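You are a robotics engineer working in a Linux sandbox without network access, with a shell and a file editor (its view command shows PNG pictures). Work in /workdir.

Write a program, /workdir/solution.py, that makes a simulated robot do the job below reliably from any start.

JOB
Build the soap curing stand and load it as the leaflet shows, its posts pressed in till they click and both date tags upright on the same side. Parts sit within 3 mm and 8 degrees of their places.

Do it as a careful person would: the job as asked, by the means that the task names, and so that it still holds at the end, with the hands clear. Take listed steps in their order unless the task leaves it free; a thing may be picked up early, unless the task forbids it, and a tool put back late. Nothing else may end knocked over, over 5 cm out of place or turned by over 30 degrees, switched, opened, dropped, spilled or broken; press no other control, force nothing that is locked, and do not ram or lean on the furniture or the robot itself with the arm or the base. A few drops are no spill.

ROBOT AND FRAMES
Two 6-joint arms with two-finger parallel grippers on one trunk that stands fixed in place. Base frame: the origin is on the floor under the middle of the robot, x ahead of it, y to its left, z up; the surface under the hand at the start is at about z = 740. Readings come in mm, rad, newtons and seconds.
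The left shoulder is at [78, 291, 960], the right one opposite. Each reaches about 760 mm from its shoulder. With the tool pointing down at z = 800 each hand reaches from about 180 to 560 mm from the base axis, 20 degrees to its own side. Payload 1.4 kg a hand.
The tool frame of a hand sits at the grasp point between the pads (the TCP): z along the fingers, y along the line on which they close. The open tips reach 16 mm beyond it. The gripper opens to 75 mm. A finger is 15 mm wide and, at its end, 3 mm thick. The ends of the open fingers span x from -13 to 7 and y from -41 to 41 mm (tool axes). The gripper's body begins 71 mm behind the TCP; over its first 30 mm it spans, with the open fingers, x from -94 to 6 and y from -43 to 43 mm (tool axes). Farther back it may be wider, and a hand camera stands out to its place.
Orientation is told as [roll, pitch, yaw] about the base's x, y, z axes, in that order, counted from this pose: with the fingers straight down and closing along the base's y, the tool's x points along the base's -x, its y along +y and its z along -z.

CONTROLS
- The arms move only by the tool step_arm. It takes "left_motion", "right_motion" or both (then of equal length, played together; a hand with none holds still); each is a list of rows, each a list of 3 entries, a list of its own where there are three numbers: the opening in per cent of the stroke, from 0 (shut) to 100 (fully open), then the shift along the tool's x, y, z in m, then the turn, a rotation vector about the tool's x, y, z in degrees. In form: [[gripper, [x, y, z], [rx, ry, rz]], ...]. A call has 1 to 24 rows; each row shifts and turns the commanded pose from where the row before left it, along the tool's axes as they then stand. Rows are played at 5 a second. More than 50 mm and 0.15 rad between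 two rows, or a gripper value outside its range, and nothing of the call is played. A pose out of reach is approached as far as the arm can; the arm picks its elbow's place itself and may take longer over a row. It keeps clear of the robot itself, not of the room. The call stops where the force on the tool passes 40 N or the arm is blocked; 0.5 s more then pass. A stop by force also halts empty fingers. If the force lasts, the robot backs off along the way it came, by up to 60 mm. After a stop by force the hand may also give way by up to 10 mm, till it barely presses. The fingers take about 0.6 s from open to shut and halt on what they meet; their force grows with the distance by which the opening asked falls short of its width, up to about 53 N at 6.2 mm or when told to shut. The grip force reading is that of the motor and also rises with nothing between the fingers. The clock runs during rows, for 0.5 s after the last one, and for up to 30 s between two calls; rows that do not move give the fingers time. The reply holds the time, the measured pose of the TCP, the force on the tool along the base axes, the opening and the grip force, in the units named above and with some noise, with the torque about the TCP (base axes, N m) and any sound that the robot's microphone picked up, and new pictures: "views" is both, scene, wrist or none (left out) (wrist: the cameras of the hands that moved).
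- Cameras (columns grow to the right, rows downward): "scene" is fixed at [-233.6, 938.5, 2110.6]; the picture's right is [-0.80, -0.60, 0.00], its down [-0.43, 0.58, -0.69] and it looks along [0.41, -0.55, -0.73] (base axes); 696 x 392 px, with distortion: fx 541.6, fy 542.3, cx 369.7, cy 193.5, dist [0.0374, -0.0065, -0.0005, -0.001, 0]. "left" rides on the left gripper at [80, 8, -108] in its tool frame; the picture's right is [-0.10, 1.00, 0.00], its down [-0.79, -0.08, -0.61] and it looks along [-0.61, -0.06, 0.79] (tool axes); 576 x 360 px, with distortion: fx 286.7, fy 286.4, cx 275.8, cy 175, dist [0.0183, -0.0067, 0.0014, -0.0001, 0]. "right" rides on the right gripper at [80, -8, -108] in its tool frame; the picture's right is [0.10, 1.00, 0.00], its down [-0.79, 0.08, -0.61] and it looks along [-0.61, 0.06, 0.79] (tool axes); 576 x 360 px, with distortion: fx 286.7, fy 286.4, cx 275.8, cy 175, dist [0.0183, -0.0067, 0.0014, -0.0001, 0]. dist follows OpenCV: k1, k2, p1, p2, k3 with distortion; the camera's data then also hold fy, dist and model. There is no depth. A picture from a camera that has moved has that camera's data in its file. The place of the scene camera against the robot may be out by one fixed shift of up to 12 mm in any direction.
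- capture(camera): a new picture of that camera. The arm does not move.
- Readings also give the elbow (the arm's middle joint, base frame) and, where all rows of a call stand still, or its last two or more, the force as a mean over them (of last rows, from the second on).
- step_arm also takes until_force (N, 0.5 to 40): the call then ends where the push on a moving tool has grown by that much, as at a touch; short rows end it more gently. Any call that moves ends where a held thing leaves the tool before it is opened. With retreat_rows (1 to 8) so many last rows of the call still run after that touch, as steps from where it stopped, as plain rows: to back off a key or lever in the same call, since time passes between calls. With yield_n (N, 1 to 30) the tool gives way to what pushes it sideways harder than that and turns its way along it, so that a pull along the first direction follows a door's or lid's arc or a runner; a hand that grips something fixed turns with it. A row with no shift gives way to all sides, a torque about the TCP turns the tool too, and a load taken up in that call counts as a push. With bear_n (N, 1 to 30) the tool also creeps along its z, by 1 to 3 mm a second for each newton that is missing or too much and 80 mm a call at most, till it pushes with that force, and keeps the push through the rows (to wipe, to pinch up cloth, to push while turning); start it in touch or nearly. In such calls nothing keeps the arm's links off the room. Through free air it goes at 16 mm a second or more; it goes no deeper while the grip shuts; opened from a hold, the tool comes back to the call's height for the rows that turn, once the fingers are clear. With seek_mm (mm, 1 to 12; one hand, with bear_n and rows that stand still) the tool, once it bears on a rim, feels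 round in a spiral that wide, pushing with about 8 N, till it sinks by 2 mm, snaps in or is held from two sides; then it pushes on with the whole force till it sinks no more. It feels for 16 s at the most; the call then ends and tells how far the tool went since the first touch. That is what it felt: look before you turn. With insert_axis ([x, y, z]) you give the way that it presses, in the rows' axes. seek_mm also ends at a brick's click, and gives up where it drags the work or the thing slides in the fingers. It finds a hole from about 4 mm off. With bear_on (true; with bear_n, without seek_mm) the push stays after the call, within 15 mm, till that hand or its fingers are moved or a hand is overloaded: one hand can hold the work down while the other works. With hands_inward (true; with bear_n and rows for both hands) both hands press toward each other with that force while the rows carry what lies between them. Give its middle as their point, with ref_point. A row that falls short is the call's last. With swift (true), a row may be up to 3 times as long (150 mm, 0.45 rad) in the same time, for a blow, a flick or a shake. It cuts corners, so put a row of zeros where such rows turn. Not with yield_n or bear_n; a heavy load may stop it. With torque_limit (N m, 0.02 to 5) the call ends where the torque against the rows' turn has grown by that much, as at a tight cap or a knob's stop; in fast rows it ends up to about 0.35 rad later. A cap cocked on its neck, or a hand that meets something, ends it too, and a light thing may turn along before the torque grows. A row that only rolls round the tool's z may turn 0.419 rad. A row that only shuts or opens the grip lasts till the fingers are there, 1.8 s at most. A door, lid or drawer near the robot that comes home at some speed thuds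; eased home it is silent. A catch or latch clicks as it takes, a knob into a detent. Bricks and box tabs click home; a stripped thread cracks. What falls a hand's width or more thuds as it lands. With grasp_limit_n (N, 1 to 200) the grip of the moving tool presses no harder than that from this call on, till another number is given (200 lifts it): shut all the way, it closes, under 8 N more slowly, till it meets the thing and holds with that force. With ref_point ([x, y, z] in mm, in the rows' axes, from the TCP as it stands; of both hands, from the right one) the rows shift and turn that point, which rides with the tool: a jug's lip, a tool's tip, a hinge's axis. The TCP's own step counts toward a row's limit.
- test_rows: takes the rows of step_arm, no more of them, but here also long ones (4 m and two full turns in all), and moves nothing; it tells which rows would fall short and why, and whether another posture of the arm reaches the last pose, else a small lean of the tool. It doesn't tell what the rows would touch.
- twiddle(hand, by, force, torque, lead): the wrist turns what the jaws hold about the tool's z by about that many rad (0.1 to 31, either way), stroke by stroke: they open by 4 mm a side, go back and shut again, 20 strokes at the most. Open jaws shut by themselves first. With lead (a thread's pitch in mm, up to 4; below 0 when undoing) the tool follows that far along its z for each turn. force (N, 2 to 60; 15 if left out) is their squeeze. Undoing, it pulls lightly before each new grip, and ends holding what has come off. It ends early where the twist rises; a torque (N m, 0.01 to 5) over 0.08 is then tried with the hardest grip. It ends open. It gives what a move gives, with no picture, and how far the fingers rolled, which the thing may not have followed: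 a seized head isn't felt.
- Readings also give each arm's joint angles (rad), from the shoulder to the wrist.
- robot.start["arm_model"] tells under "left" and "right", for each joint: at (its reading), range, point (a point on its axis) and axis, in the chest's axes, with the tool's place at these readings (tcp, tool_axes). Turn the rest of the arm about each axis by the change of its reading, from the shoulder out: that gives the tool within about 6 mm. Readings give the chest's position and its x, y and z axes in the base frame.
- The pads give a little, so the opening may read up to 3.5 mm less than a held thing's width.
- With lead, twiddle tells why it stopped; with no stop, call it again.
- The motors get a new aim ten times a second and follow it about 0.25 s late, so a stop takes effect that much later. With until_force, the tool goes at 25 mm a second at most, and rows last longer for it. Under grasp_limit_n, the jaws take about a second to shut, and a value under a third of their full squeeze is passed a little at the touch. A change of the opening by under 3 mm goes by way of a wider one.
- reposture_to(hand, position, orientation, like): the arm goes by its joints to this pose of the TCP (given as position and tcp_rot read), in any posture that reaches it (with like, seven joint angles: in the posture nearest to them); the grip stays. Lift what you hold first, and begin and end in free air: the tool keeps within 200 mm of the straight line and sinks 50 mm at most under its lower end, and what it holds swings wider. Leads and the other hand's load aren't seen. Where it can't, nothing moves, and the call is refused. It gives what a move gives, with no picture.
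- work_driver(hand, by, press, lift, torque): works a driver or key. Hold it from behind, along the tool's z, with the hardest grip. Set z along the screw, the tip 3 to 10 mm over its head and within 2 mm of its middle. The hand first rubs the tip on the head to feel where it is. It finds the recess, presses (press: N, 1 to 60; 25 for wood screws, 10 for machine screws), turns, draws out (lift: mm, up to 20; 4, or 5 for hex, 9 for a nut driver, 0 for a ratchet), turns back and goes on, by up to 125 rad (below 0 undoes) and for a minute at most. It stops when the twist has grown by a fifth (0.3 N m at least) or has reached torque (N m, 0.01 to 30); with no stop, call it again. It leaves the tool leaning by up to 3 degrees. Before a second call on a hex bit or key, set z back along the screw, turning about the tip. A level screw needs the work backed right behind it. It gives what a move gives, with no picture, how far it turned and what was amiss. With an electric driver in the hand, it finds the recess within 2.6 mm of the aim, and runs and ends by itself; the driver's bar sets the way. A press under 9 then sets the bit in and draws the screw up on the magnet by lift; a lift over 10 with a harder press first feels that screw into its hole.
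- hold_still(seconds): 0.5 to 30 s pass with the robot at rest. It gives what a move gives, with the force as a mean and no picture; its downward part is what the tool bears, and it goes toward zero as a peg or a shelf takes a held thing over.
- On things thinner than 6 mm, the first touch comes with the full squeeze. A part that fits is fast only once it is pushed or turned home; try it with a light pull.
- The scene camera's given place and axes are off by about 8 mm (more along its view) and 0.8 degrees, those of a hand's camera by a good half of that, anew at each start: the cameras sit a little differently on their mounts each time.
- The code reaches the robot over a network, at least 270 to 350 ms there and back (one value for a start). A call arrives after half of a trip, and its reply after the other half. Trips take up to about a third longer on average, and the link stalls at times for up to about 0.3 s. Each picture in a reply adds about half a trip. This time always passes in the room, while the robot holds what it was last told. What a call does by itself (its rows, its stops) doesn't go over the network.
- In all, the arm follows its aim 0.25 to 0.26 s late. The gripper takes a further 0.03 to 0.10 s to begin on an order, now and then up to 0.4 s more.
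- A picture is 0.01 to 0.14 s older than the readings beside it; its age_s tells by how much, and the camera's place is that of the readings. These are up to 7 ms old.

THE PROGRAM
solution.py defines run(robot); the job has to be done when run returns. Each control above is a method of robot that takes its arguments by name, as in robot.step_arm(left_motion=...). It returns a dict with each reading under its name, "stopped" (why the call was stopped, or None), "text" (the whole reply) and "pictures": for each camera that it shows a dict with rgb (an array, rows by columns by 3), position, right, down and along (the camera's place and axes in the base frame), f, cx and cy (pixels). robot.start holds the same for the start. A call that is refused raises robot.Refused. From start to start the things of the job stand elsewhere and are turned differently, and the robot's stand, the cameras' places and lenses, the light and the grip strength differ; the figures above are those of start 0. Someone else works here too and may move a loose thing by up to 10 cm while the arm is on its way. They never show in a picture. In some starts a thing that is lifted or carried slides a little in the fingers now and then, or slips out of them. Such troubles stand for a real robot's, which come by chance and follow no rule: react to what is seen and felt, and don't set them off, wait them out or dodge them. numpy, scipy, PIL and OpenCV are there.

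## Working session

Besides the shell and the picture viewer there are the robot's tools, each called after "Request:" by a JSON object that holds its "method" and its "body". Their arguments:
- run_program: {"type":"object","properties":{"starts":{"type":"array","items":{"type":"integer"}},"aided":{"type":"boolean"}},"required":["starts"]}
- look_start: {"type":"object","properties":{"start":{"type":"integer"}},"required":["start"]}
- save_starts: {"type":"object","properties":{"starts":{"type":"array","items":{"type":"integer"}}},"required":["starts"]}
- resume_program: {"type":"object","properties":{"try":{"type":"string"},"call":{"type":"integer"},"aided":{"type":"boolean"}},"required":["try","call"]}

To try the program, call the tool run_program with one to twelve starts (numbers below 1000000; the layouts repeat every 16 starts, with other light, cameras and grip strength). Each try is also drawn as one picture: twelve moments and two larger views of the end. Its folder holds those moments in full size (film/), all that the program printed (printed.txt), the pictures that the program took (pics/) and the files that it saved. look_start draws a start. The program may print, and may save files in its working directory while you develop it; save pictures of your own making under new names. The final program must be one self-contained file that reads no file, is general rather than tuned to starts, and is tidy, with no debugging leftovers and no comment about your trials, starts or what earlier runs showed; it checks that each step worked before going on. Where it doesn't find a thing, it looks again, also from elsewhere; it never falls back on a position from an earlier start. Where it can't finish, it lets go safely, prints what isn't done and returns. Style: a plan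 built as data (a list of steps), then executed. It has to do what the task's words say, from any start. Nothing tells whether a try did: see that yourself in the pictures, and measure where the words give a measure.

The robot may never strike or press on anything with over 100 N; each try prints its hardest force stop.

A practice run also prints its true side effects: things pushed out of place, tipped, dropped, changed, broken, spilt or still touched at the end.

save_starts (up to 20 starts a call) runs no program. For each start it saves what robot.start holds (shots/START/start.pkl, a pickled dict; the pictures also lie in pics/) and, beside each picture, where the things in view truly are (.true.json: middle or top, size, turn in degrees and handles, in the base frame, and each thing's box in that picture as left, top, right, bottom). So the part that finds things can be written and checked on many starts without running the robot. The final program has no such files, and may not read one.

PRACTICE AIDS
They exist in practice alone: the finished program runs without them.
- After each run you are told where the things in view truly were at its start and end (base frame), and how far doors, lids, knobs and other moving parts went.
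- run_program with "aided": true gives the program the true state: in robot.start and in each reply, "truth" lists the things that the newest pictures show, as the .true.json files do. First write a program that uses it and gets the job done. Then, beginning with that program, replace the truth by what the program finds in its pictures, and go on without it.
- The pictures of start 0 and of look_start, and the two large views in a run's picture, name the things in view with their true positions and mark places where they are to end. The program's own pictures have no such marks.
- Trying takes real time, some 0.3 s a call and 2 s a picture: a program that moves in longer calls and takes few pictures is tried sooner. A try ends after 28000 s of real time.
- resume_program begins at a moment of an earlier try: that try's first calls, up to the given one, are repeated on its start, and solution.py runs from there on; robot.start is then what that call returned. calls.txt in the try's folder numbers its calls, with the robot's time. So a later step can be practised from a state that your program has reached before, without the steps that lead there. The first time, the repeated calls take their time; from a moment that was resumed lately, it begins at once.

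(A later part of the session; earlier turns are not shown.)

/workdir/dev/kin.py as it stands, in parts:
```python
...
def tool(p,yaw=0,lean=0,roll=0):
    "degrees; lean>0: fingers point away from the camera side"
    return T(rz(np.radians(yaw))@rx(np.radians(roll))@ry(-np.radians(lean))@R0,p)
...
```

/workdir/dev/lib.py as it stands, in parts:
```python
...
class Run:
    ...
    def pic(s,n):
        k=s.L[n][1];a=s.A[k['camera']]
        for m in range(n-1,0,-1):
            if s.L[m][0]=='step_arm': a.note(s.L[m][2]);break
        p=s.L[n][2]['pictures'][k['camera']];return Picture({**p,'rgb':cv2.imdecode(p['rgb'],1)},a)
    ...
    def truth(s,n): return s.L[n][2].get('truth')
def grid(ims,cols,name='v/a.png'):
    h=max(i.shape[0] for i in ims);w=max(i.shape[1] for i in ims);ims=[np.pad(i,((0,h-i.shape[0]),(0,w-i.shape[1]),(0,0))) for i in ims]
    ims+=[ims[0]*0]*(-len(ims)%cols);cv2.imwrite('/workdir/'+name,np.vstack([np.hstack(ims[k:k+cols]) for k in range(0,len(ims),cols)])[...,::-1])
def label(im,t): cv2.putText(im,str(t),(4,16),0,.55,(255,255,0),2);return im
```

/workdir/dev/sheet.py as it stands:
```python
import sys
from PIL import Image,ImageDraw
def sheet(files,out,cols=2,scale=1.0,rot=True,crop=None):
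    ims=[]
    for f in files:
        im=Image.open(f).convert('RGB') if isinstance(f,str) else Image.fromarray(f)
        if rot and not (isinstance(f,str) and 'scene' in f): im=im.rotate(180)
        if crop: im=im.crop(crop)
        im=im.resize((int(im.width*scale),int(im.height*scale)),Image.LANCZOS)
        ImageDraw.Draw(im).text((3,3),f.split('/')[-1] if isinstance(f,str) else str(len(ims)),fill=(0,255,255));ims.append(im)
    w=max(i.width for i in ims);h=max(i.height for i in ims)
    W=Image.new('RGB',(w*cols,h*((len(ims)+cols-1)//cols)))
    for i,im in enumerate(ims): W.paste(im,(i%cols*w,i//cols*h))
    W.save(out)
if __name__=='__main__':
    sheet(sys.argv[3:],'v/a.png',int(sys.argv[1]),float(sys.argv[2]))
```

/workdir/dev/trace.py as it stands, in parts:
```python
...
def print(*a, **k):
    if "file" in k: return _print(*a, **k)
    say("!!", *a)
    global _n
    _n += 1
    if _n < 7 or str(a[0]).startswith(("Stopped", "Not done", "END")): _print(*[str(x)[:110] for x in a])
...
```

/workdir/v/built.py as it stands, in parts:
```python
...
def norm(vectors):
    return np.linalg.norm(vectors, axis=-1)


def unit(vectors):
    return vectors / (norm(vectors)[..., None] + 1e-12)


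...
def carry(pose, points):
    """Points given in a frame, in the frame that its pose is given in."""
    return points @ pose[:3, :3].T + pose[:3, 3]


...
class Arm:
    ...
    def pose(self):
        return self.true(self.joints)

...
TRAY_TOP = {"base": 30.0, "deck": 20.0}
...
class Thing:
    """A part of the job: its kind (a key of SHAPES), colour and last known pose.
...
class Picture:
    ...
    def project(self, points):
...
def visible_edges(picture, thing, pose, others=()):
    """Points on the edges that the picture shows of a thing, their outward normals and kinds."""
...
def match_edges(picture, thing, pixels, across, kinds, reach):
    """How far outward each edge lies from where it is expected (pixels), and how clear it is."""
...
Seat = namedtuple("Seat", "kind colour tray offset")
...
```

Request:
{"method": "run_program", "body": {"starts": [3,9,4], "aided": true}}

```text
start 3: the program ran to its end; ended at 1534 s after 888 calls; force stops 0; side effects: cr tag1 is still touched; picture: runs/017_start3/film.png
truly, at the start (base frame, mm): curing stand base middle [552.0, -77.0, 761.0], turned 89.0 degrees; upper deck middle [420.0, -119.0, 775.0], turned -92.0 degrees; fresh charcoal soap middle [377.0, -385.0, 771.0], turned -3.0 degrees; fresh clay soap middle [552.0, 233.0, 771.0], turned 72.0 degrees; fresh charcoal soap middle [568.0, -501.0, 771.0], turned 104.0 degrees; fresh clay soap middle [436.0, 225.0, 771.0], turned -90.0 degrees; fresh charcoal soap middle [411.0, 379.0, 769.0], turned 40.0 degrees; fresh clay soap middle [296.0, -281.0, 765.0], turned -178.0 degrees; fresh rose soap middle [432.0, 161.0, 771.0], turned 22.0 degrees; fresh honey soap middle [397.0, -475.0, 771.0], turned 80.0 degrees; fresh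 rose soap middle [463.0, 292.0, 771.0], turned -33.0 degrees; fresh honey soap middle [463.0, -403.0, 771.0], turned 28.0 degrees; fresh rose soap middle [575.0, 434.0, 765.0], turned -141.0 degrees; fresh honey soap middle [616.0, -321.0, 769.0], turned -69.0 degrees; blue date tag middle [348.0, -422.0, 766.0], turned -90.0 degrees; orange date tag middle [348.0, -332.0, 766.0], turned -90.0 degrees
truly, at the end (base frame, mm): curing stand base middle [539.0, -77.0, 761.0], turned 85.0 degrees; upper deck middle [538.0, -78.0, 875.0], turned 85.0 degrees; fresh charcoal soap middle [527.0, -197.0, 789.0], turned -96.0 degrees; fresh clay soap middle [549.0, 44.0, 789.0], turned 85.0 degrees; fresh charcoal soap middle [535.0, -114.0, 789.0], turned -95.0 degrees; fresh clay soap middle [542.0, -43.0, 789.0], turned -95.0 degrees; fresh charcoal soap middle [545.0, 0.0, 789.0], turned 84.0 degrees; fresh clay soap middle [532.0, -155.0, 789.0], turned -95.0 degrees; fresh rose soap middle [536.0, -115.0, 879.0], turned 85.0 degrees; fresh honey soap middle [543.0, -41.0, 879.0], turned 85.0 degrees; fresh rose soap middle [527.0, -198.0, 879.0], turned -95.0 degrees; fresh honey soap middle [530.0, -156.0, 879.0], turned 84.0 degrees; fresh rose soap middle [546.0, 1.0, 879.0], turned -96.0 degrees; fresh honey soap middle [550.0, 43.0, 879.0], turned -95.0 degrees; orange date tag middle [558.0, -86.0, 915.0], turned 79.0 degrees; corner post middle [520.0, 87.0, 806.0], turned 94.0 degrees
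Trying again: the charcoal soap has moved too far in the fingers
Trying again: the charcoal soap has moved too far in the fingers
Trying again: the charcoal soap has moved too far in the fingers
Trying again: the rose soap slipped out of the fingers
Trying again: the deck is not seen in its place
Trying again: the orange tag has moved too far in the fingers
Stopped: too many tries have failed
Not done: put the orange tag into the deck
END calls 888 cpu 156 troubles 26 seated 18

start 9: the program ran to its end; ended at 940 s after 481 calls; force stops 0; side effects: none; picture: runs/017_start9/film.png
truly, at the start (base frame, mm): curing stand base middle [586.0, -72.0, 761.0], turned -90.0 degrees; upper deck middle [436.0, -94.0, 775.0], turned 95.0 degrees; fresh charcoal soap middle [503.0, -311.0, 771.0], turned -87.0 degrees; fresh clay soap middle [530.0, 352.0, 771.0], turned 7.0 degrees; fresh charcoal soap middle [400.0, -538.0, 751.0], turned -80.0 degrees; fresh clay soap middle [592.0, 152.0, 771.0], turned 86.0 degrees; fresh charcoal soap middle [668.0, 338.0, 769.0], turned -58.0 degrees; fresh clay soap middle [687.0, -484.0, 751.0], turned 9.0 degrees; fresh rose soap middle [434.0, 450.0, 765.0], turned -72.0 degrees; fresh honey soap middle [527.0, -370.0, 771.0], turned -120.0 degrees; fresh rose soap middle [603.0, 241.0, 771.0], turned -17.0 degrees; fresh honey soap middle [497.0, -511.0, 770.0], turned 28.0 degrees; fresh rose soap middle [482.0, 200.0, 771.0], turned 132.0 degrees; fresh honey soap middle [662.0, -370.0, 769.0], turned 107.0 degrees; blue date tag middle [398.0, -422.0, 766.0], turned -90.0 degrees; orange date tag middle [398.0, -332.0, 766.0], turned -90.0 degrees
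truly, at the end (base frame, mm): curing stand base middle [587.0, -72.0, 761.0], turned -90.0 degrees; upper deck middle [588.0, -71.0, 875.0], turned -90.0 degrees; fresh charcoal soap middle [588.0, -149.0, 789.0], turned -90.0 degrees; fresh clay soap middle [586.0, 6.0, 789.0], turned -90.0 degrees; fresh charcoal soap middle [586.0, -37.0, 789.0], turned 90.0 degrees; fresh clay soap middle [589.0, -192.0, 789.0], turned 90.0 degrees; fresh charcoal soap middle [588.0, 48.0, 789.0], turned -90.0 degrees; fresh clay soap middle [586.0, -108.0, 789.0], turned -91.0 degrees; fresh rose soap middle [586.0, 49.0, 879.0], turned -90.0 degrees; fresh honey soap middle [589.0, -192.0, 879.0], turned -90.0 degrees; fresh rose soap middle [589.0, -36.0, 879.0], turned -89.0 degrees; fresh honey soap middle [589.0, -107.0, 879.0], turned 90.0 degrees; fresh rose soap middle [588.0, -149.0, 879.0], turned 91.0 degrees; fresh honey soap middle [588.0, 7.0, 879.0], turned 90.0 degrees; blue date tag middle [551.0, -73.0, 784.0], turned 90.0 degrees; orange date tag middle [550.0, -71.0, 874.0], turned 90.0 degrees
Trying again: the clay soap was not gripped well
END calls 481 cpu 80 troubles 1 seated 19

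start 4: the program ran to its end; ended at 1264 s after 733 calls; force stops 0; side effects: none; picture: runs/017_start4/film.png
truly, at the start (base frame, mm): curing stand base middle [586.0, -122.0, 761.0], turned -90.0 degrees; upper deck middle [446.0, -122.0, 775.0], turned -90.0 degrees; fresh charcoal soap middle [408.0, -569.0, 765.0], turned -90.0 degrees; fresh clay soap middle [534.0, 156.0, 771.0], turned -60.0 degrees; fresh charcoal soap middle [486.0, -357.0, 771.0], turned -90.0 degrees; fresh clay soap middle [465.0, 393.0, 765.0], turned 15.0 degrees; fresh charcoal soap middle [718.0, 162.0, 765.0], turned 14.0 degrees; fresh clay soap middle [469.0, -411.0, 771.0], turned -123.0 degrees; fresh rose soap middle [588.0, 332.0, 769.0], turned 3.0 degrees; fresh honey soap middle [555.0, -510.0, 771.0], turned 176.0 degrees; fresh rose soap middle [616.0, 135.0, 771.0], turned 29.0 degrees; fresh honey soap middle [635.0, -477.0, 771.0], turned -42.0 degrees; fresh rose soap middle [540.0, 348.0, 765.0], turned -31.0 degrees; fresh honey soap middle [634.0, -404.0, 771.0], turned -98.0 degrees; blue date tag middle [398.0, -472.0, 766.0], turned -90.0 degrees; orange date tag middle [398.0, -382.0, 766.0], turned -90.0 degrees
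truly, at the end (base frame, mm): curing stand base middle [586.0, -122.0, 761.0], turned -90.0 degrees; upper deck middle [585.0, -121.0, 875.0], turned -90.0 degrees; fresh charcoal soap middle [585.0, -202.0, 789.0], turned -90.0 degrees; fresh clay soap middle [587.0, -158.0, 789.0], turned -90.0 degrees; fresh charcoal soap middle [585.0, -87.0, 789.0], turned -91.0 degrees; fresh clay soap middle [586.0, -44.0, 789.0], turned -91.0 degrees; fresh charcoal soap middle [586.0, 0.0, 789.0], turned 90.0 degrees; fresh clay soap middle [585.0, -244.0, 789.0], turned -90.0 degrees; fresh rose soap middle [586.0, -86.0, 879.0], turned -90.0 degrees; fresh honey soap middle [587.0, -158.0, 879.0], turned -91.0 degrees; fresh rose soap middle [586.0, -200.0, 879.0], turned 90.0 degrees; fresh honey soap middle [586.0, -42.0, 879.0], turned -90.0 degrees; fresh rose soap middle [585.0, 0.0, 879.0], turned -91.0 degrees; fresh honey soap middle [585.0, -243.0, 879.0], turned -90.0 degrees; blue date tag middle [549.0, -122.0, 784.0], turned 90.0 degrees; orange date tag middle [548.0, -121.0, 874.0], turned 90.0 degrees
Trying again: the charcoal soap does not go into its place
Trying again: the charcoal soap does not go into its place
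Trying again: the blue tag has moved too far in the fingers
Trying again: the post is not seen in its place
Trying again: the rose soap slipped out of the fingers
Trying again: the rose soap slipped out of the fingers
END calls 733 cpu 103 troubles 6 seated 19
```

```bash
cd /workdir; grep -n "MISLAY\|FOUND\|Trying\|MOVE \|PECK\|HOME\|STOCK" runs/017_start3/log.txt | cut -c1-165 | sed -n 2,120p
```

```text
45:MOVE clay soap [550.8 232.7 772.8] left w22 lean 22>22 askew 0 cost 0.5 SEAT [553.3  43.9 789. ]
72:  HOME clay soap 1.4 
77:MOVE clay soap [ 293.  -280.9  766.2] right w22 lean 15>15 askew 0 cost 0.6 SEAT [ 548.8 -155.7  789. ]
98:  PECK clay soap 11.4 
113:  HOME clay soap -0.2 
118:MOVE charcoal soap [ 374.5 -385.4  771.4] right w22 lean 15>15 askew 0 cost 0.5 SEAT [ 547.9 -198.2  789. ]
138:  PECK charcoal soap 12.5 
163:  PECK charcoal soap 13.1 
175:  PECK charcoal soap 11.4 
189:  PECK charcoal soap 8.6 
216:  PECK charcoal soap 6.0 
235:  HOME charcoal soap 1.7 
242:MOVE charcoal soap [ 566.  -502.9  769. ] right w22 lean 22>22 askew 0 cost 0.7 SEAT [ 549.8 -113.2  789. ]
264:  PECK charcoal soap 10.5 
279:  PECK charcoal soap 6.0 
297:  PECK charcoal soap 17.4 
303:!! Trying again: the charcoal soap has moved too far in the fingers
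304:MOVE charcoal soap [ 539.9 -114.2  807. ] right w21 lean 30>44 askew 0 cost 0.8 STAGE [ 547.6 -296.1  771. ]
319:MOVE charcoal soap [ 550.4 -295.4  770.9] right w22 lean 15>15 askew 0 cost 1.0 SEAT [ 549.8 -113.2  789. ]
346:  PECK charcoal soap 1.4 
370:  PECK charcoal soap 11.5 
382:  PECK charcoal soap 10.8 
409:  PECK charcoal soap 7.3 
429:  PECK charcoal soap 11.7 
438:  PECK charcoal soap 11.9 
449:  PECK charcoal soap 11.7 
458:  PECK charcoal soap 12.8 
470:  PECK charcoal soap 10.8 
482:  PECK charcoal soap 13.3 
488:!! Trying again: the charcoal soap has moved too far in the fingers
489:MOVE charcoal soap [ 528.9 -114.7  802.1] right w21 lean 27>33 askew 0 cost 0.7 STAGE [ 547.6 -296.1  771. ]
508:MOVE charcoal soap [411.1 381.6 769.6] left w22 lean 35>29 askew 0 cost 1.3 SEAT [552.4   1.4 789. ]
538:  HOME charcoal soap 0.9 
543:MOVE clay soap [435.5 226.1 771.7] left w22 lean 37>37 askew 0 cost 1.4 SEAT [551.4 -41.1 789. ]
571:  HOME clay soap 0.6 
576:MOVE charcoal soap [ 551.1 -295.2  772.1] right w22 lean 15>15 askew 0 cost 1.8 SEAT [ 549.8 -113.2  789. ]
601:  PECK charcoal soap 10.1 
626:  PECK charcoal soap 14.0 
645:  PECK charcoal soap 6.1 
665:  PECK charcoal soap 7.0 
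691:  PECK charcoal soap -7.4 
697:!! Trying again: the charcoal soap has moved too far in the fingers
698:MOVE charcoal soap [ 535.1 -117.   800.5] right w21 lean 14>-32 askew 0 cost 1.3 STAGE [ 547.6 -401.1  771. ]
713:MOVE charcoal soap [ 562.1 -382.6  781. ] right w22 lean 16>15 askew 0 cost 2.2 SEAT [ 549.8 -113.2  789. ]
735:  PECK charcoal soap 13.2 
744:  PECK charcoal soap 15.3 
771:  HOME charcoal soap 1.2 
780:  MISLAY base [550.6 -77.1 746. ]
781:  STOCK [('base', 'L'), ('deck', 2)]
786:  STOCK [('deck', 0), ('base', 'L')]
791:  STOCK [('deck', 0), ('base', 'L')]
798:  STOCK [('deck', 1), ('base', 'L'), ('rose s', 1)]
799:  FOUND [('base', [536.0, -78.0, 746.0], [0.0, 0.0, 1.0], False)] lost []
800:MOVE blue tag [ 345.  -422.4  767.6] right w3 lean 29>29 askew 0 cost 1.4 SEAT [571.6 -81.4 784. ]
825:  HOME blue tag -0.0 
834:  STOCK [('deck', 1), ('base', 0), ('clay s', 'S'), ('clay s', 'S'), ('clay s', 'S'), ('charco', 'S'), ('charco', 'S'), ('charco', 'S'), ('blue t', 'S')]
835:MOVE post [347.1 262.7 802.9] left w18 lean 21>22 askew 0 cost 1.1 SEAT [585.6  80.1 805. ]
854:  HOME post 1.7 snap
859:MOVE post [347.2 209.5 802.7] right w18 lean 29>29 askew 0 cost 1.3 SEAT [ 555.  -242.7  805. ]
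881:  PECK post 10.0 
901:  PECK post -10.8 
913:  PECK post 11.2 
930:  HOME post -14.0 snap
935:MOVE post [347.8 314.6 803.6] left w18 lean 15>14 askew 0 cost 0.5 SEAT [517.9  86.5 805. ]
956:  HOME post -0.6 snap
961:MOVE post [346.7 157.7 802.1] right w18 lean 21>22 askew 0 cost 0.5 SEAT [ 487.3 -236.2  805. ]
984:  HOME post -5.0 snap
993:  STOCK [('deck', 1), ('base', 0), ('post', 'S'), ('post', 'S'), ('post', 'S'), ('post', 'S'), ('clay s', 'S'), ('clay s', 'S'), ('clay s', 'S'), ('charco', 'S')
994:MOVE deck [ 417.7 -119.6  746.9] right w50 lean -14>-14 askew 0 cost 1.9 SEAT [536.5 -78.1 846. ]
1018:  PECK deck 13.5 
1026:  PECK deck 13.3 
1035:  PECK deck 13.5 
1045:  PECK deck 13.2 
1066:  PECK deck 4.9 
1076:  PECK deck 13.4 
1084:  PECK deck 13.0 
1095:  PECK deck 13.0 
1104:  PECK deck 13.5 
1118:  HOME deck 1.1 
1126:  STOCK [('deck', 'S'), ('base', 0)]
1127:MOVE honey soap [ 460.9 -403.9  770.1] right w22 lean 15>15 askew 0 cost 0.2 SEAT [ 529.1 -156.3  879. ]
1150:  HOME honey soap -0.4 
1155:MOVE honey soap [ 394.6 -477.2  769.8] right w22 lean 29>29 askew 0 cost 0.8 SEAT [539.9 -42.2 879. ]
1176:  PECK honey soap 11.8 
1190:  HOME honey soap -0.5 
1195:MOVE honey soap [ 615.6 -321.2  766.6] right w22 lean 37>45 askew 0 cost 1.2 SEAT [547.9  42.5 879. ]
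1218:  HOME honey soap 2.0 
1223:MOVE rose soap [431.2 162.2 772.1] left w22 lean 51>52 askew 0 cost 1.9 SEAT [ 533.1 -114.   879. ]
1231:!! Trying again: the rose soap slipped out of the fingers
1232:  MISLAY rose soap [431.5 161.6 796.6]
1240:  STOCK [('deck', 'S'), ('honey ', 'S'), ('rose s', 1), ('rose s', 'L')]
1241:  FOUND [('rose soap', [427.0, 165.0, 771.0], [0.01, -0.0, 1.0], False)] lost []
1242:MOVE rose soap [427.3 165.2 771.5] left w22 lean 51>52 askew 0 cost 1.5 SEAT [ 533.1 -114.   879. ]
1266:  HOME rose soap 1.4 
1271:MOVE rose soap [574.2 435.2 765.4] left w22 lean 29>29 askew 0 cost 1.6 SEAT [543.9   0.2 879. ]
1296:  HOME rose soap 1.1 
1301:MOVE rose soap [462.1 293.9 771.3] right w22 lean 52>52 askew 0 cost 2.5 SEAT [ 525.1 -198.6  879. ]
1328:  HOME rose soap -3.3 
1337:  STOCK [('deck', 'S'), ('honey ', 'S'), ('honey ', 'S'), ('honey ', 'S'), ('rose s', 'S'), ('rose s', 'S'), ('rose s', 'S')]
1338:MOVE orange tag [ 345.3 -332.5  767.3] right w3 lean 40>40 askew 0 cost 2.9 SEAT [571.6 -81.4 874. ]
1349:  MISLAY deck [536.5 -78.1 846. ]
1350:!! Trying again: the deck is not seen in its place
1357:  STOCK [('base', 0), ('deck', 'S'), ('honey ', 'S'), ('honey ', 'S'), ('honey ', 'S'), ('rose s', 'S'), ('rose s', 'S'), ('rose s', 'S')]
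1358:  FOUND [] lost []
1359:MOVE orange tag [ 490.8 -203.5  991. ] right w2 lean 34>39 askew 0 cost 2.2 SEAT [571.6 -81.4 874. ]
1364:!! Trying again: the orange tag has moved too far in the fingers
1365:MOVE orange tag [581.1 -75.3 914.7] right w2 lean 42>48 askew 0 cost 0.9 STAGE [ 412.6 -101.1  766. ]
1384:MOVE orange tag [412.9 -85.5 765.2] right w3 lean 41>40 askew 0 cost 2.5 SEAT [571.6 -81.4 874. ]
1404:  PECK orange tag 12.7 
1415:  PECK orange tag 10.7 
1427:  PECK orange tag 11.6 
1439:  PECK orange tag 13.3 
1450:  PECK orange tag 13.4 
1462:  PECK orange tag 13.4 
1472:  PECK orange tag 13.1 
1484:  PECK orange tag 13.2 
1496:  PECK orange tag 13.3 
1508:  PECK orange tag 13.0 
1517:  PECK orange tag 9.0 
```

View /workdir/runs/017_start3/film.png

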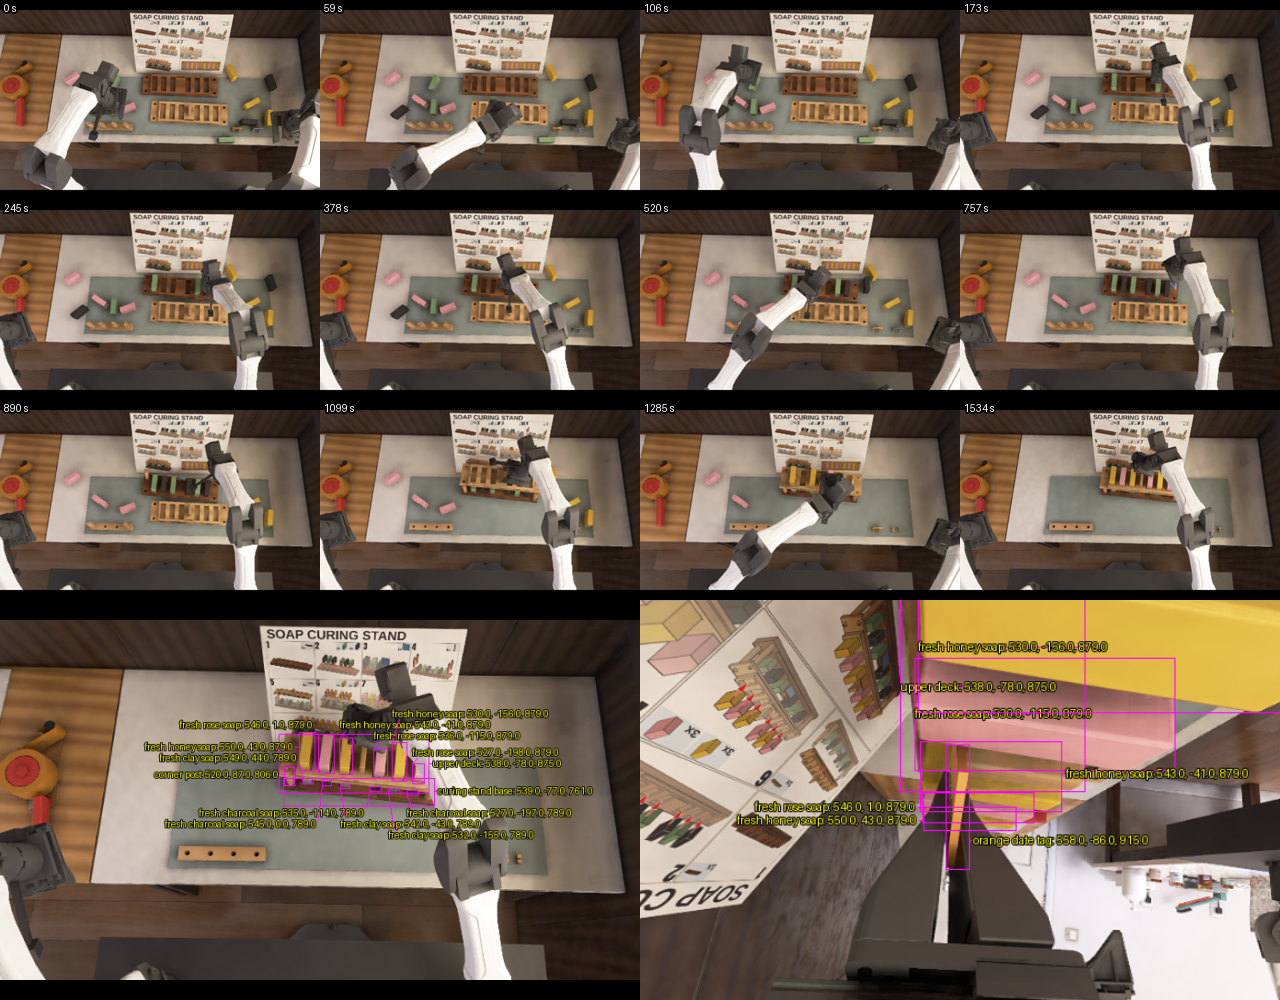

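```bash
cd /workdir; sed -n 118,235p runs/017_start3/log.txt | grep -v "n[0-9]*  \[" | cut -c1-130 | head -75; ls -la runs/017*/log.pkl
```

```text
MOVE charcoal soap [ 374.5 -385.4  771.4] right w22 lean 15>15 askew 0 cost 0.5 SEAT [ 547.9 -198.2  789. ]
   #88 picture right
  confirm charcoal soap [ 1.3 -0.3  0.5 -0.   0.1 -0.1] share 0.86 n78
   #89 t182/167/23 r n13 until=18 [ 377.9 -383.2  781.9] F [-0.7 -0.2  0.8] w 37.5 0.1  
   #90 t184/169/23 r n1 grasp=25 [ 377.3 -383.4  781.1] F [ 0.5 -0.3 -1. ] w 21.8 21.3  
   #93 picture right
  load [-0.1  0.2  1.4 -0.  -0.1 -0. ] share 0.44 n78 rel [-1.1  1.6 28.4  0.1  0.3  0.2]
  tray [-0.2 -0.8 -0.2 -0.1  0.1  0.1]
  sunk to 7 [ 0.9  0.1 10.6  0.  -0.5  0.1]
   #99 picture right
  load [ 6.2 -0.5  2.1 -0.2 10.5  1. ] share 0.47 n78 rel [ 7.2 -0.5 12.9 -0.1 10.   1.2]
  tray [ 0.1 -0.8  0.2  0.1  0.2  0.1]
  PECK charcoal soap 12.5 
  sunk to 16 [ 6.7 -0.7 15.2 -0.2 10.   1. ]
   #101 picture right
  load [ 0.1  0.  -0.3 -0.1 -0.4 -0. ] share 0.46 n78 rel [ 6.8 -0.7 15.1 -0.3  9.5  1.1]
  tray [ 0.5 -1.1  1.1  0.1  0.1  0.1]
  sunk to 26 [ 5.3  0.6 24.3 -0.4  9.7  1.2]
   #104 picture right
  load [ 5.9  0.2 -0.2  0.5  2.7 -0.7] share 0.52 n78 rel [ 5.3 -2.4 21.8  0.7  3.5 -0.2]
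  tray [-0.1  0.3  0.2 -0.   0.2  0.2]
   #106 picture right
  load [-0.  -0.1 -0.3 -0.2 -0.6  0.4] share 0.49 n78 rel [-0.7  0.5 22.9 -0.5 -0.7  0.4]
  tray [-0.   0.4  0.4 -0.   0.3  0.2]
  sunk to 7 [ 4.7 -0.6 11.2  0.  -1.  -0.2]
   #112 picture right
  load [ 0.   0.1  0.2  0.1  0.3 -0.2] share 0.46 n78 rel [ 4.6 -0.7 11.6  0.2 -0.7 -0.3]
  tray [-1.3 -0.4 -1.2  0.   0.5  0.1]
  PECK charcoal soap 13.1 
  sunk to 16 [ 5.9  0.9 15.9  0.1 -0.8 -0.3]
  sunk to 7 [ 2.8 -0.4 10.7  0.  -0.6 -0. ]
   #119 picture right
  load [-0.1  0.   0.   0.1 -0.  -0. ] share 0.59 n66 rel [ 2.7 -0.5 10.8  0.  -0.6  0.1]
  tray [-4.5 -0.6 -2.  -0.   0.8 -0.1]
  PECK charcoal soap 11.4 
  sunk to 16 [ 2.9 -1.2 14.  -0.  -0.1  0.1]
  sunk to 7 [ 0.5  0.9  9.8 -0.1  0.1 -0.1]
  sunk to 2 [ 1.1  1.1  8.2 -0.2 -0.2 -0.2]
   #127 picture right
  load [-0.1 -0.  -0.2 -0.2  0.2  0.1] share 0.56 n64 rel [ 1.   0.9  8.1 -0.4  0.  -0. ]
  tray [-8.4  0.4 -2.1  0.2  0.7 -1. ]
  PECK charcoal soap 8.6 
  sunk to 16 [ 4.9 -0.7 13.  -0.6  0.9  0.9]
  sunk to 7 [-0.7 -0.3 11.9  0.1 -0.1  0.1]
   #131 picture right
  load [-6.1  0.  -2.6  0.1  2.4  0.3] share 0.53 n78 rel [-6.8 -0.7  9.7  0.1  2.3  0.5]
  tray [-12.8  -0.1  -1.1   0.2   0.6  -2.3]
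  sunk to 2 [0.9 0.5 6.6 0.2 2.4 1.6]
   #133 picture right
  load [ 1.8 -0.1  2.  -0.6 -7.   0.3] share 0.64 n78 rel [ 2.6  0.1  8.4 -0.6 -4.6  2.1]
  tray [-12.6   0.2  -0.9   0.2   0.6  -2.6]
  sunk to -3 [ 3.6  0.2  5.8 -0.5 -5.1  2.3]
   #135 picture right
  load [ 0.4 -0.  -0.2 -0.1  1.8  0.2] share 0.58 n78 rel [ 3.9  0.1  6.1 -0.6 -3.3  2.6]
  tray [-13.    0.4  -1.8   0.1   0.6  -2.7]
  sunk to -7 [ 5.7 -0.3  4.5 -0.5 -3.9  2.5]
   #137 picture right
  load [-1.3  0.   1.   0.5  4.5  0.1] share 0.59 n78 rel [ 4.4 -0.5  5.6  0.   0.6  2.8]
  tray [-13.1  -0.   -2.3   0.1   0.7  -2.7]
   #138 picture right
  load [ 0.1  0.   0.  -0.1  0.1 -0. ] share 0.61 n78 rel [ 4.7 -0.2  5.9  0.   0.7  2.8]
  tray [-13.2  -0.1  -2.4   0.1   0.6  -2.8]
  PECK charcoal soap 6.0 
  sunk to 16 [ 0.4 -0.2 14.7  0.1  2.2  2.6]
  sunk to 7 [ 0.1 -2.1  7.9 -0.   0.2 -0.2]
  sunk to 2 [ 0.4 -1.3  6.2 -0.   0.2 -0.1]
   #146 picture right
  load [ 0.2  0.1  0.2 -0.   0.9 -0.3] share 0.52 n78 rel [ 0.9 -1.2  6.7 -0.1  1.  -0.3]
  tray [-14.9  -1.4  -1.3   0.1   0.4  -3.9]
  sunk to -3 [ 7.5  0.1  2.4 -0.1  0.6  0.6]
   #148 picture right
  load [ 1.9 -0.1 -1.   0.2  2.8 -0.6] share 0.62 n78 rel [ 9.5 -0.2  1.4  0.1  3.5  0.1]
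  tray [-15.2  -1.3  -1.7   0.    0.4  -4. ]
  HOME charcoal soap 1.7 
-rw-r--r-- 1 agent agent 67207645 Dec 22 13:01 runs/017_start3/log.pkl
-rw-r--r-- 1 agent agent 54284395 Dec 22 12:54 runs/017_start4/log.pkl
-rw-r--r-- 1 agent agent 38733266 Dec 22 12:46 runs/017_start9/log.pkl
```

```bash
cd /workdir; grep -n "MISLAY\|FOUND\|Trying\|MOVE \|PECK\|HOME" runs/017_start4/log.txt | cut -c1-135 | sed -n 2,200p | awk '/PECK/{printf "P%s ",$(NF); next} /HOME/{print "H",$0; next} {print}' | cut -c1-200; echo; grep -n "Trying\|MOVE \|PECK" runs/017_start9/log.txt | cut -c1-135 | awk '/PECK/{printf "P%s ",$(NF); next} {print}' | grep "P[0-9-]\|Trying\|STAGE"
```

```text
43:MOVE clay soap [ 467.4 -412.   770.3] right w22 lean 22>22 askew 0 cost 0.8 SEAT [ 583.9 -243.   789. ]
H 66:  HOME clay soap -0.1 
71:MOVE charcoal soap [ 406.8 -572.6  763.2] right w22 lean 22>22 askew 0 cost 0.6 SEAT [ 583.9 -200.5  789. ]
H 95:  HOME charcoal soap 0.9 
100:MOVE charcoal soap [ 484.6 -357.4  770.8] right w22 lean 29>30 askew 0 cost 0.7 SEAT [583.7 -85.9 789. ]
H 126:  HOME charcoal soap 1.0 
131:MOVE clay soap [463.1 394.1 767.4] left w22 lean 44>45 askew 0 cost 2.3 SEAT [583.6 -43.3 789. ]
H 155:  HOME clay soap -0.1 
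160:MOVE clay soap [532.4 156.5 770.5] right w22 lean 53>52 askew 10 cost 2.8 SEAT [ 583.8 -158.   789. ]
H 187:  HOME clay soap 0.4 
192:MOVE charcoal soap [716.3 162.8 762.8] left w22 lean 51>52 askew 40 cost 6.3 SEAT [583.6  -0.8 789. ]
P15.4 P14.8 P14.1 P14.0 P12.1 P11.8 P11.9 P11.4 P11.8 P11.9 P11.9 P11.7 P11.9 P12.1 P11.9 P11.9 P12.3 P12.2 392:!! Trying again: the charcoal soap does not go into its place
393:MOVE charcoal soap [580.    0.7 812.2] left w21 lean 47>47 askew 0 cost 2.3 SEAT [583.6  -0.8 789. ]
P12.1 P12.1 P12.0 P11.7 P12.2 P12.0 P11.9 P12.1 P12.4 P12.0 P12.0 P11.7 P11.9 P11.5 P11.6 P11.6 P11.8 P12.0 583:!! Trying again: the charcoal soap does not go into its place
584:MOVE charcoal soap [581.    2.5 809.6] left w21 lean 47>47 askew 0 cost 0.7 STAGE [521.7 118.1 771. ]
596:MOVE charcoal soap [540.5 125.7 770.9] right w22 lean 51>52 askew 0 cost 1.9 SEAT [583.6  -0.8 789. ]
H 619:  HOME charcoal soap 0.5 
629:MOVE blue tag [ 396.2 -473.6  767.1] right w3 lean 25>25 askew 0 cost 1.0 SEAT [ 547.6 -121.9  784. ]
P11.8 P2.3 681:!! Trying again: the blue tag has moved too far in the fingers
682:MOVE blue tag [ 547.7 -121.7  799.6] right w2 lean 34>57 askew 0 cost 5.0 SEAT [ 544.2 -122.   790.1]
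H 707:  HOME blue tag -1.5 
717:MOVE post [383.9 149.4 801.7] right w18 lean 26>29 askew 0 cost 0.8 SEAT [ 618. -284.  805.]
720:  MISLAY post [383.9 149.4 801.7]
721:!! Trying again: the post is not seen in its place
729:  FOUND [('post', [394.0, 160.0, 807.0], [-0.01, 0.01, 1.0], False)] lost []
730:MOVE post [394.4 160.4 807.1] right w18 lean 29>29 askew 0 cost 0.8 SEAT [ 618. -284.  805.]
H 751:  HOME post 0.7 snap
756:MOVE post [386.4 247.9 801.4] left w18 lean 36>37 askew 0 cost 2.0 SEAT [617.5  40.2 805. ]
761:MOVE post [396.  263.3 801.1] left w18 lean 36>37 askew 0 cost 1.6 SEAT [617.5  40.2 805. ]
H 785:  HOME post 0.8 snap
790:MOVE post [387.   94.7 801.2] right w18 lean 20>22 askew 0 cost 0.5 SEAT [ 550. -284.  805.]
795:MOVE post [393.2 111.3 802.3] right w18 lean 20>22 askew 0 cost 0.1 SEAT [ 550. -284.  805.]
H 813:  HOME post 0.0 snap
818:MOVE post [385.5 198.3 802.4] left w18 lean 20>22 askew 0 cost 0.9 SEAT [549.5  40.2 805. ]
823:MOVE post [398.1 210.3 802.2] left w18 lean 21>22 askew 0 cost 0.5 SEAT [549.5  40.2 805. ]
H 844:  HOME post 0.8 snap
859:MOVE deck [ 442.5 -120.7  746.6] right w10 lean 29>29 askew 0 cost 0.7 SEAT [ 583.7 -121.9  846. ]
H 882:  HOME deck 0.4 
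891:MOVE honey soap [ 634.2 -404.8  769. ] right w22 lean 29>30 askew 0 cost 0.7 SEAT [ 583.9 -243.   879. ]
P11.0 P10.1 H 932:  HOME honey soap -0.4 
937:MOVE honey soap [ 554.5 -511.4  769.9] right w22 lean 38>37 askew 0 cost 1.1 SEAT [ 583.8 -158.   879. ]
H 959:  HOME honey soap 0.8 
964:MOVE rose soap [614.8 135.5 769.8] left w22 lean 45>45 askew 0 cost 1.6 SEAT [583.6  -0.8 879. ]
973:!! Trying again: the rose soap slipped out of the fingers
974:  MISLAY rose soap [603.7 130.2 949.1]
982:  FOUND [('rose soap', [564.0, 160.0, 755.0], [0.0, 1.0, -0.03], False)] lost []
983:MOVE rose soap [536.1 348.9 765.4] left w22 lean 45>45 askew 0 cost 1.2 SEAT [583.6  -0.8 879. ]
P13.4 P11.2 P10.9 H 1039:  HOME rose soap -0.3 
1044:MOVE honey soap [ 634.1 -477.8  770.5] right w22 lean 53>52 askew -10 cost 2.9 SEAT [583.6 -43.3 879. ]
H 1067:  HOME honey soap 2.0 
1072:MOVE rose soap [584.5 333.6 768.7] left w22 lean 45>52 askew -20 cost 4.0 SEAT [583.7 -85.9 879. ]
H 1095:  HOME rose soap -0.1 
1100:MOVE rose soap [563.6 160.5 754.9] left w70 lean 43>-45 askew 0 cost 7.4 STAGE [446.7 -16.9 771. ]
1125:MOVE rose soap [448.7 -20.3 774.8] right w22 lean 22>22 askew 0 cost 1.2 SEAT [ 583.9 -200.5  879. ]
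1135:!! Trying again: the rose soap slipped out of the fingers
1136:  MISLAY rose soap [470.6  -6.1 970.6]
1144:  FOUND [('rose soap', [475.0, 49.0, 760.0], [0.01, 1.0, -0.01], False)] lost []
1145:MOVE rose soap [475.2  49.1 759.6] right w70 lean 44>-45 askew 0 cost 6.8 STAGE [ 521.7 -511.9  771. ]
1172:MOVE rose soap [ 520.8 -512.3  773. ] right w22 lean 23>22 askew 0 cost 0.8 SEAT [ 583.9 -200.5  879. ]
H 1196:  HOME rose soap -0.2 
1206:MOVE orange tag [ 396.2 -382.7  766.4] right w3 lean 19>20 askew 0 cost 1.7 SEAT [ 545.3 -122.   878.8]
H 1228:  HOME orange tag -0.2 

P5.4 232:MOVE clay soap [ 684.5 -484.7  750.5] right w50 lean 44>45 askew 20 cost 16.4 STAGE [ 461.5 -311.8  757. ]
241:!! Trying again: the clay soap was not gripped well
250:MOVE clay soap [ 695.4 -503.7  751.3] right w70 lean 44>-45 askew 0 cost 10.9 STAGE [ 581.5 -581.8  765. ]
P10.6 401:MOVE post [396.  209.9 803.5] right w18 lean 37>37 askew 0 cost 2.0 SEAT [ 617.4 -233.9  805. ]
486:MOVE deck [433.2 -94.8 747.1] right w50 lean 0>0 askew 0 cost 5.2 STAGE [433.2 -94.8 746. ]
```

```bash
cd /workdir/dev; cat > ld.py <<'E'
from lib import *
def loadstate(R,n):
    """picture, things, held thing with the pose after the fit"""
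    p=R.pic(n);c=[x for x in R.S if x[0]==n and x[1] in('tray','load')] or [x for x in R.S if x[0]>=n][:1]
    x=c[-1];T=[]
    for k,col,M,seat in x[3]: T.append(Thing(k,col,M));T[-1].seat=seat and Seat(*seat)
    hold=dict(x[4]).get(p.arm.name);t=None
    if hold is not None:
        M=p.tool@hold;mv=[y for y in R.S if y[0]<=n and y[1]=='load'][-1]
        t=min(T,key=lambda t:norm(t.position-M[:3,3])) if x[1]=='tray' else None
        if t: t.pose=M
    return p,T,t
def crop(p,things,T,centre,k=3,w=500,h=420):
    c=p.project(centre);o=c-np.array([w,h])/2/k
    im=cv2.warpAffine(p.rgb,np.array([[k,0,-o[0]*k],[0,k,-o[1]*k]],float),(w,h),flags=cv2.INTER_CUBIC)
    im=(255*(im/255.)**float(os.environ.get('G',0.7))).astype(np.uint8)
    for t in things:
        pts,nr,kd=visible_edges(p,t,t.pose,[u for u in T if u is not t])
        if len(pts):
            ac=unit((nr@p.pose[:3,:3])[:,:2]);px=p.project(pts);off,cl=match_edges(p,t,px,ac,kd,2)
            for u,f,wt in zip(px,off,cl):
                g=wt*np.exp(-.5*(f/.6)**2);cv2.circle(im,tuple(np.round((u-o)*k).astype(int).tolist()),1,(0,255,255) if g>.5 else (255,0,0) if wt<.5 else (255,255,0),-1)
    return im
if __name__=='__main__':
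    R=Run(sys.argv[1]);ims=[]
    for n in map(int,sys.argv[2:]):
        p,T,t=loadstate(R,n);c=t.position if t else carry(p.tool,20*Z)
        ims.append(label(crop(p,([t] if t else [])+[u for u in T if u.kind in TRAY_TOP and os.environ.get('T')],T,c,float(os.environ.get('K',2.5))),n))
        if t:
            u=min([u for u in R.truth(n) if t.kind in u['name']],key=lambda u:norm(np.array(u['centre'])-t.position),default=None)
            b=[v for v in R.truth(n) if 'base' in v['name']]
            print(n,t.position,'tilt %.0f'%np.degrees(np.arccos(abs(t.pose[2,2]))),'true',u and (u['centre'],u['tilt'],u['yaw']),'base',b and (b[0]['centre'],b[0]['yaw']))
    grid(ims,int(os.environ.get('C',3)))
E
timeout 200 python ld.py 017_start3 93 99 104 106 112 119
```

```text
93 [ 546.76 -196.58  817.38] tilt 0 true ([548.0, -195.0, 818.0], 1, -91.0) base ([552.0, -77.0, 761.0], 89.0)
99 [ 555.08 -199.48  801.82] tilt 10 true ([550.0, -198.0, 800.0], 0, -91.0) base ([552.0, -77.0, 761.0], 89.0)
104 [ 553.92 -201.83  811.62] tilt 4 true ([543.0, -202.0, 809.0], 9, -92.0) base ([552.0, -77.0, 761.0], 89.0)
106 [ 547.46 -197.43  812.19] tilt 1 true ([537.0, -197.0, 809.0], 13, -91.0) base ([552.0, -77.0, 761.0], 89.0)
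112 [ 553.06 -198.52  801.06] tilt 0 true ([544.0, -197.0, 799.0], 13, -92.0) base ([552.0, -77.0, 761.0], 89.0)
119 [ 549.86 -199.15  798.58] tilt 0 true ([542.0, -198.0, 797.0], 13, -92.0) base ([551.0, -77.0, 761.0], 89.0)
```

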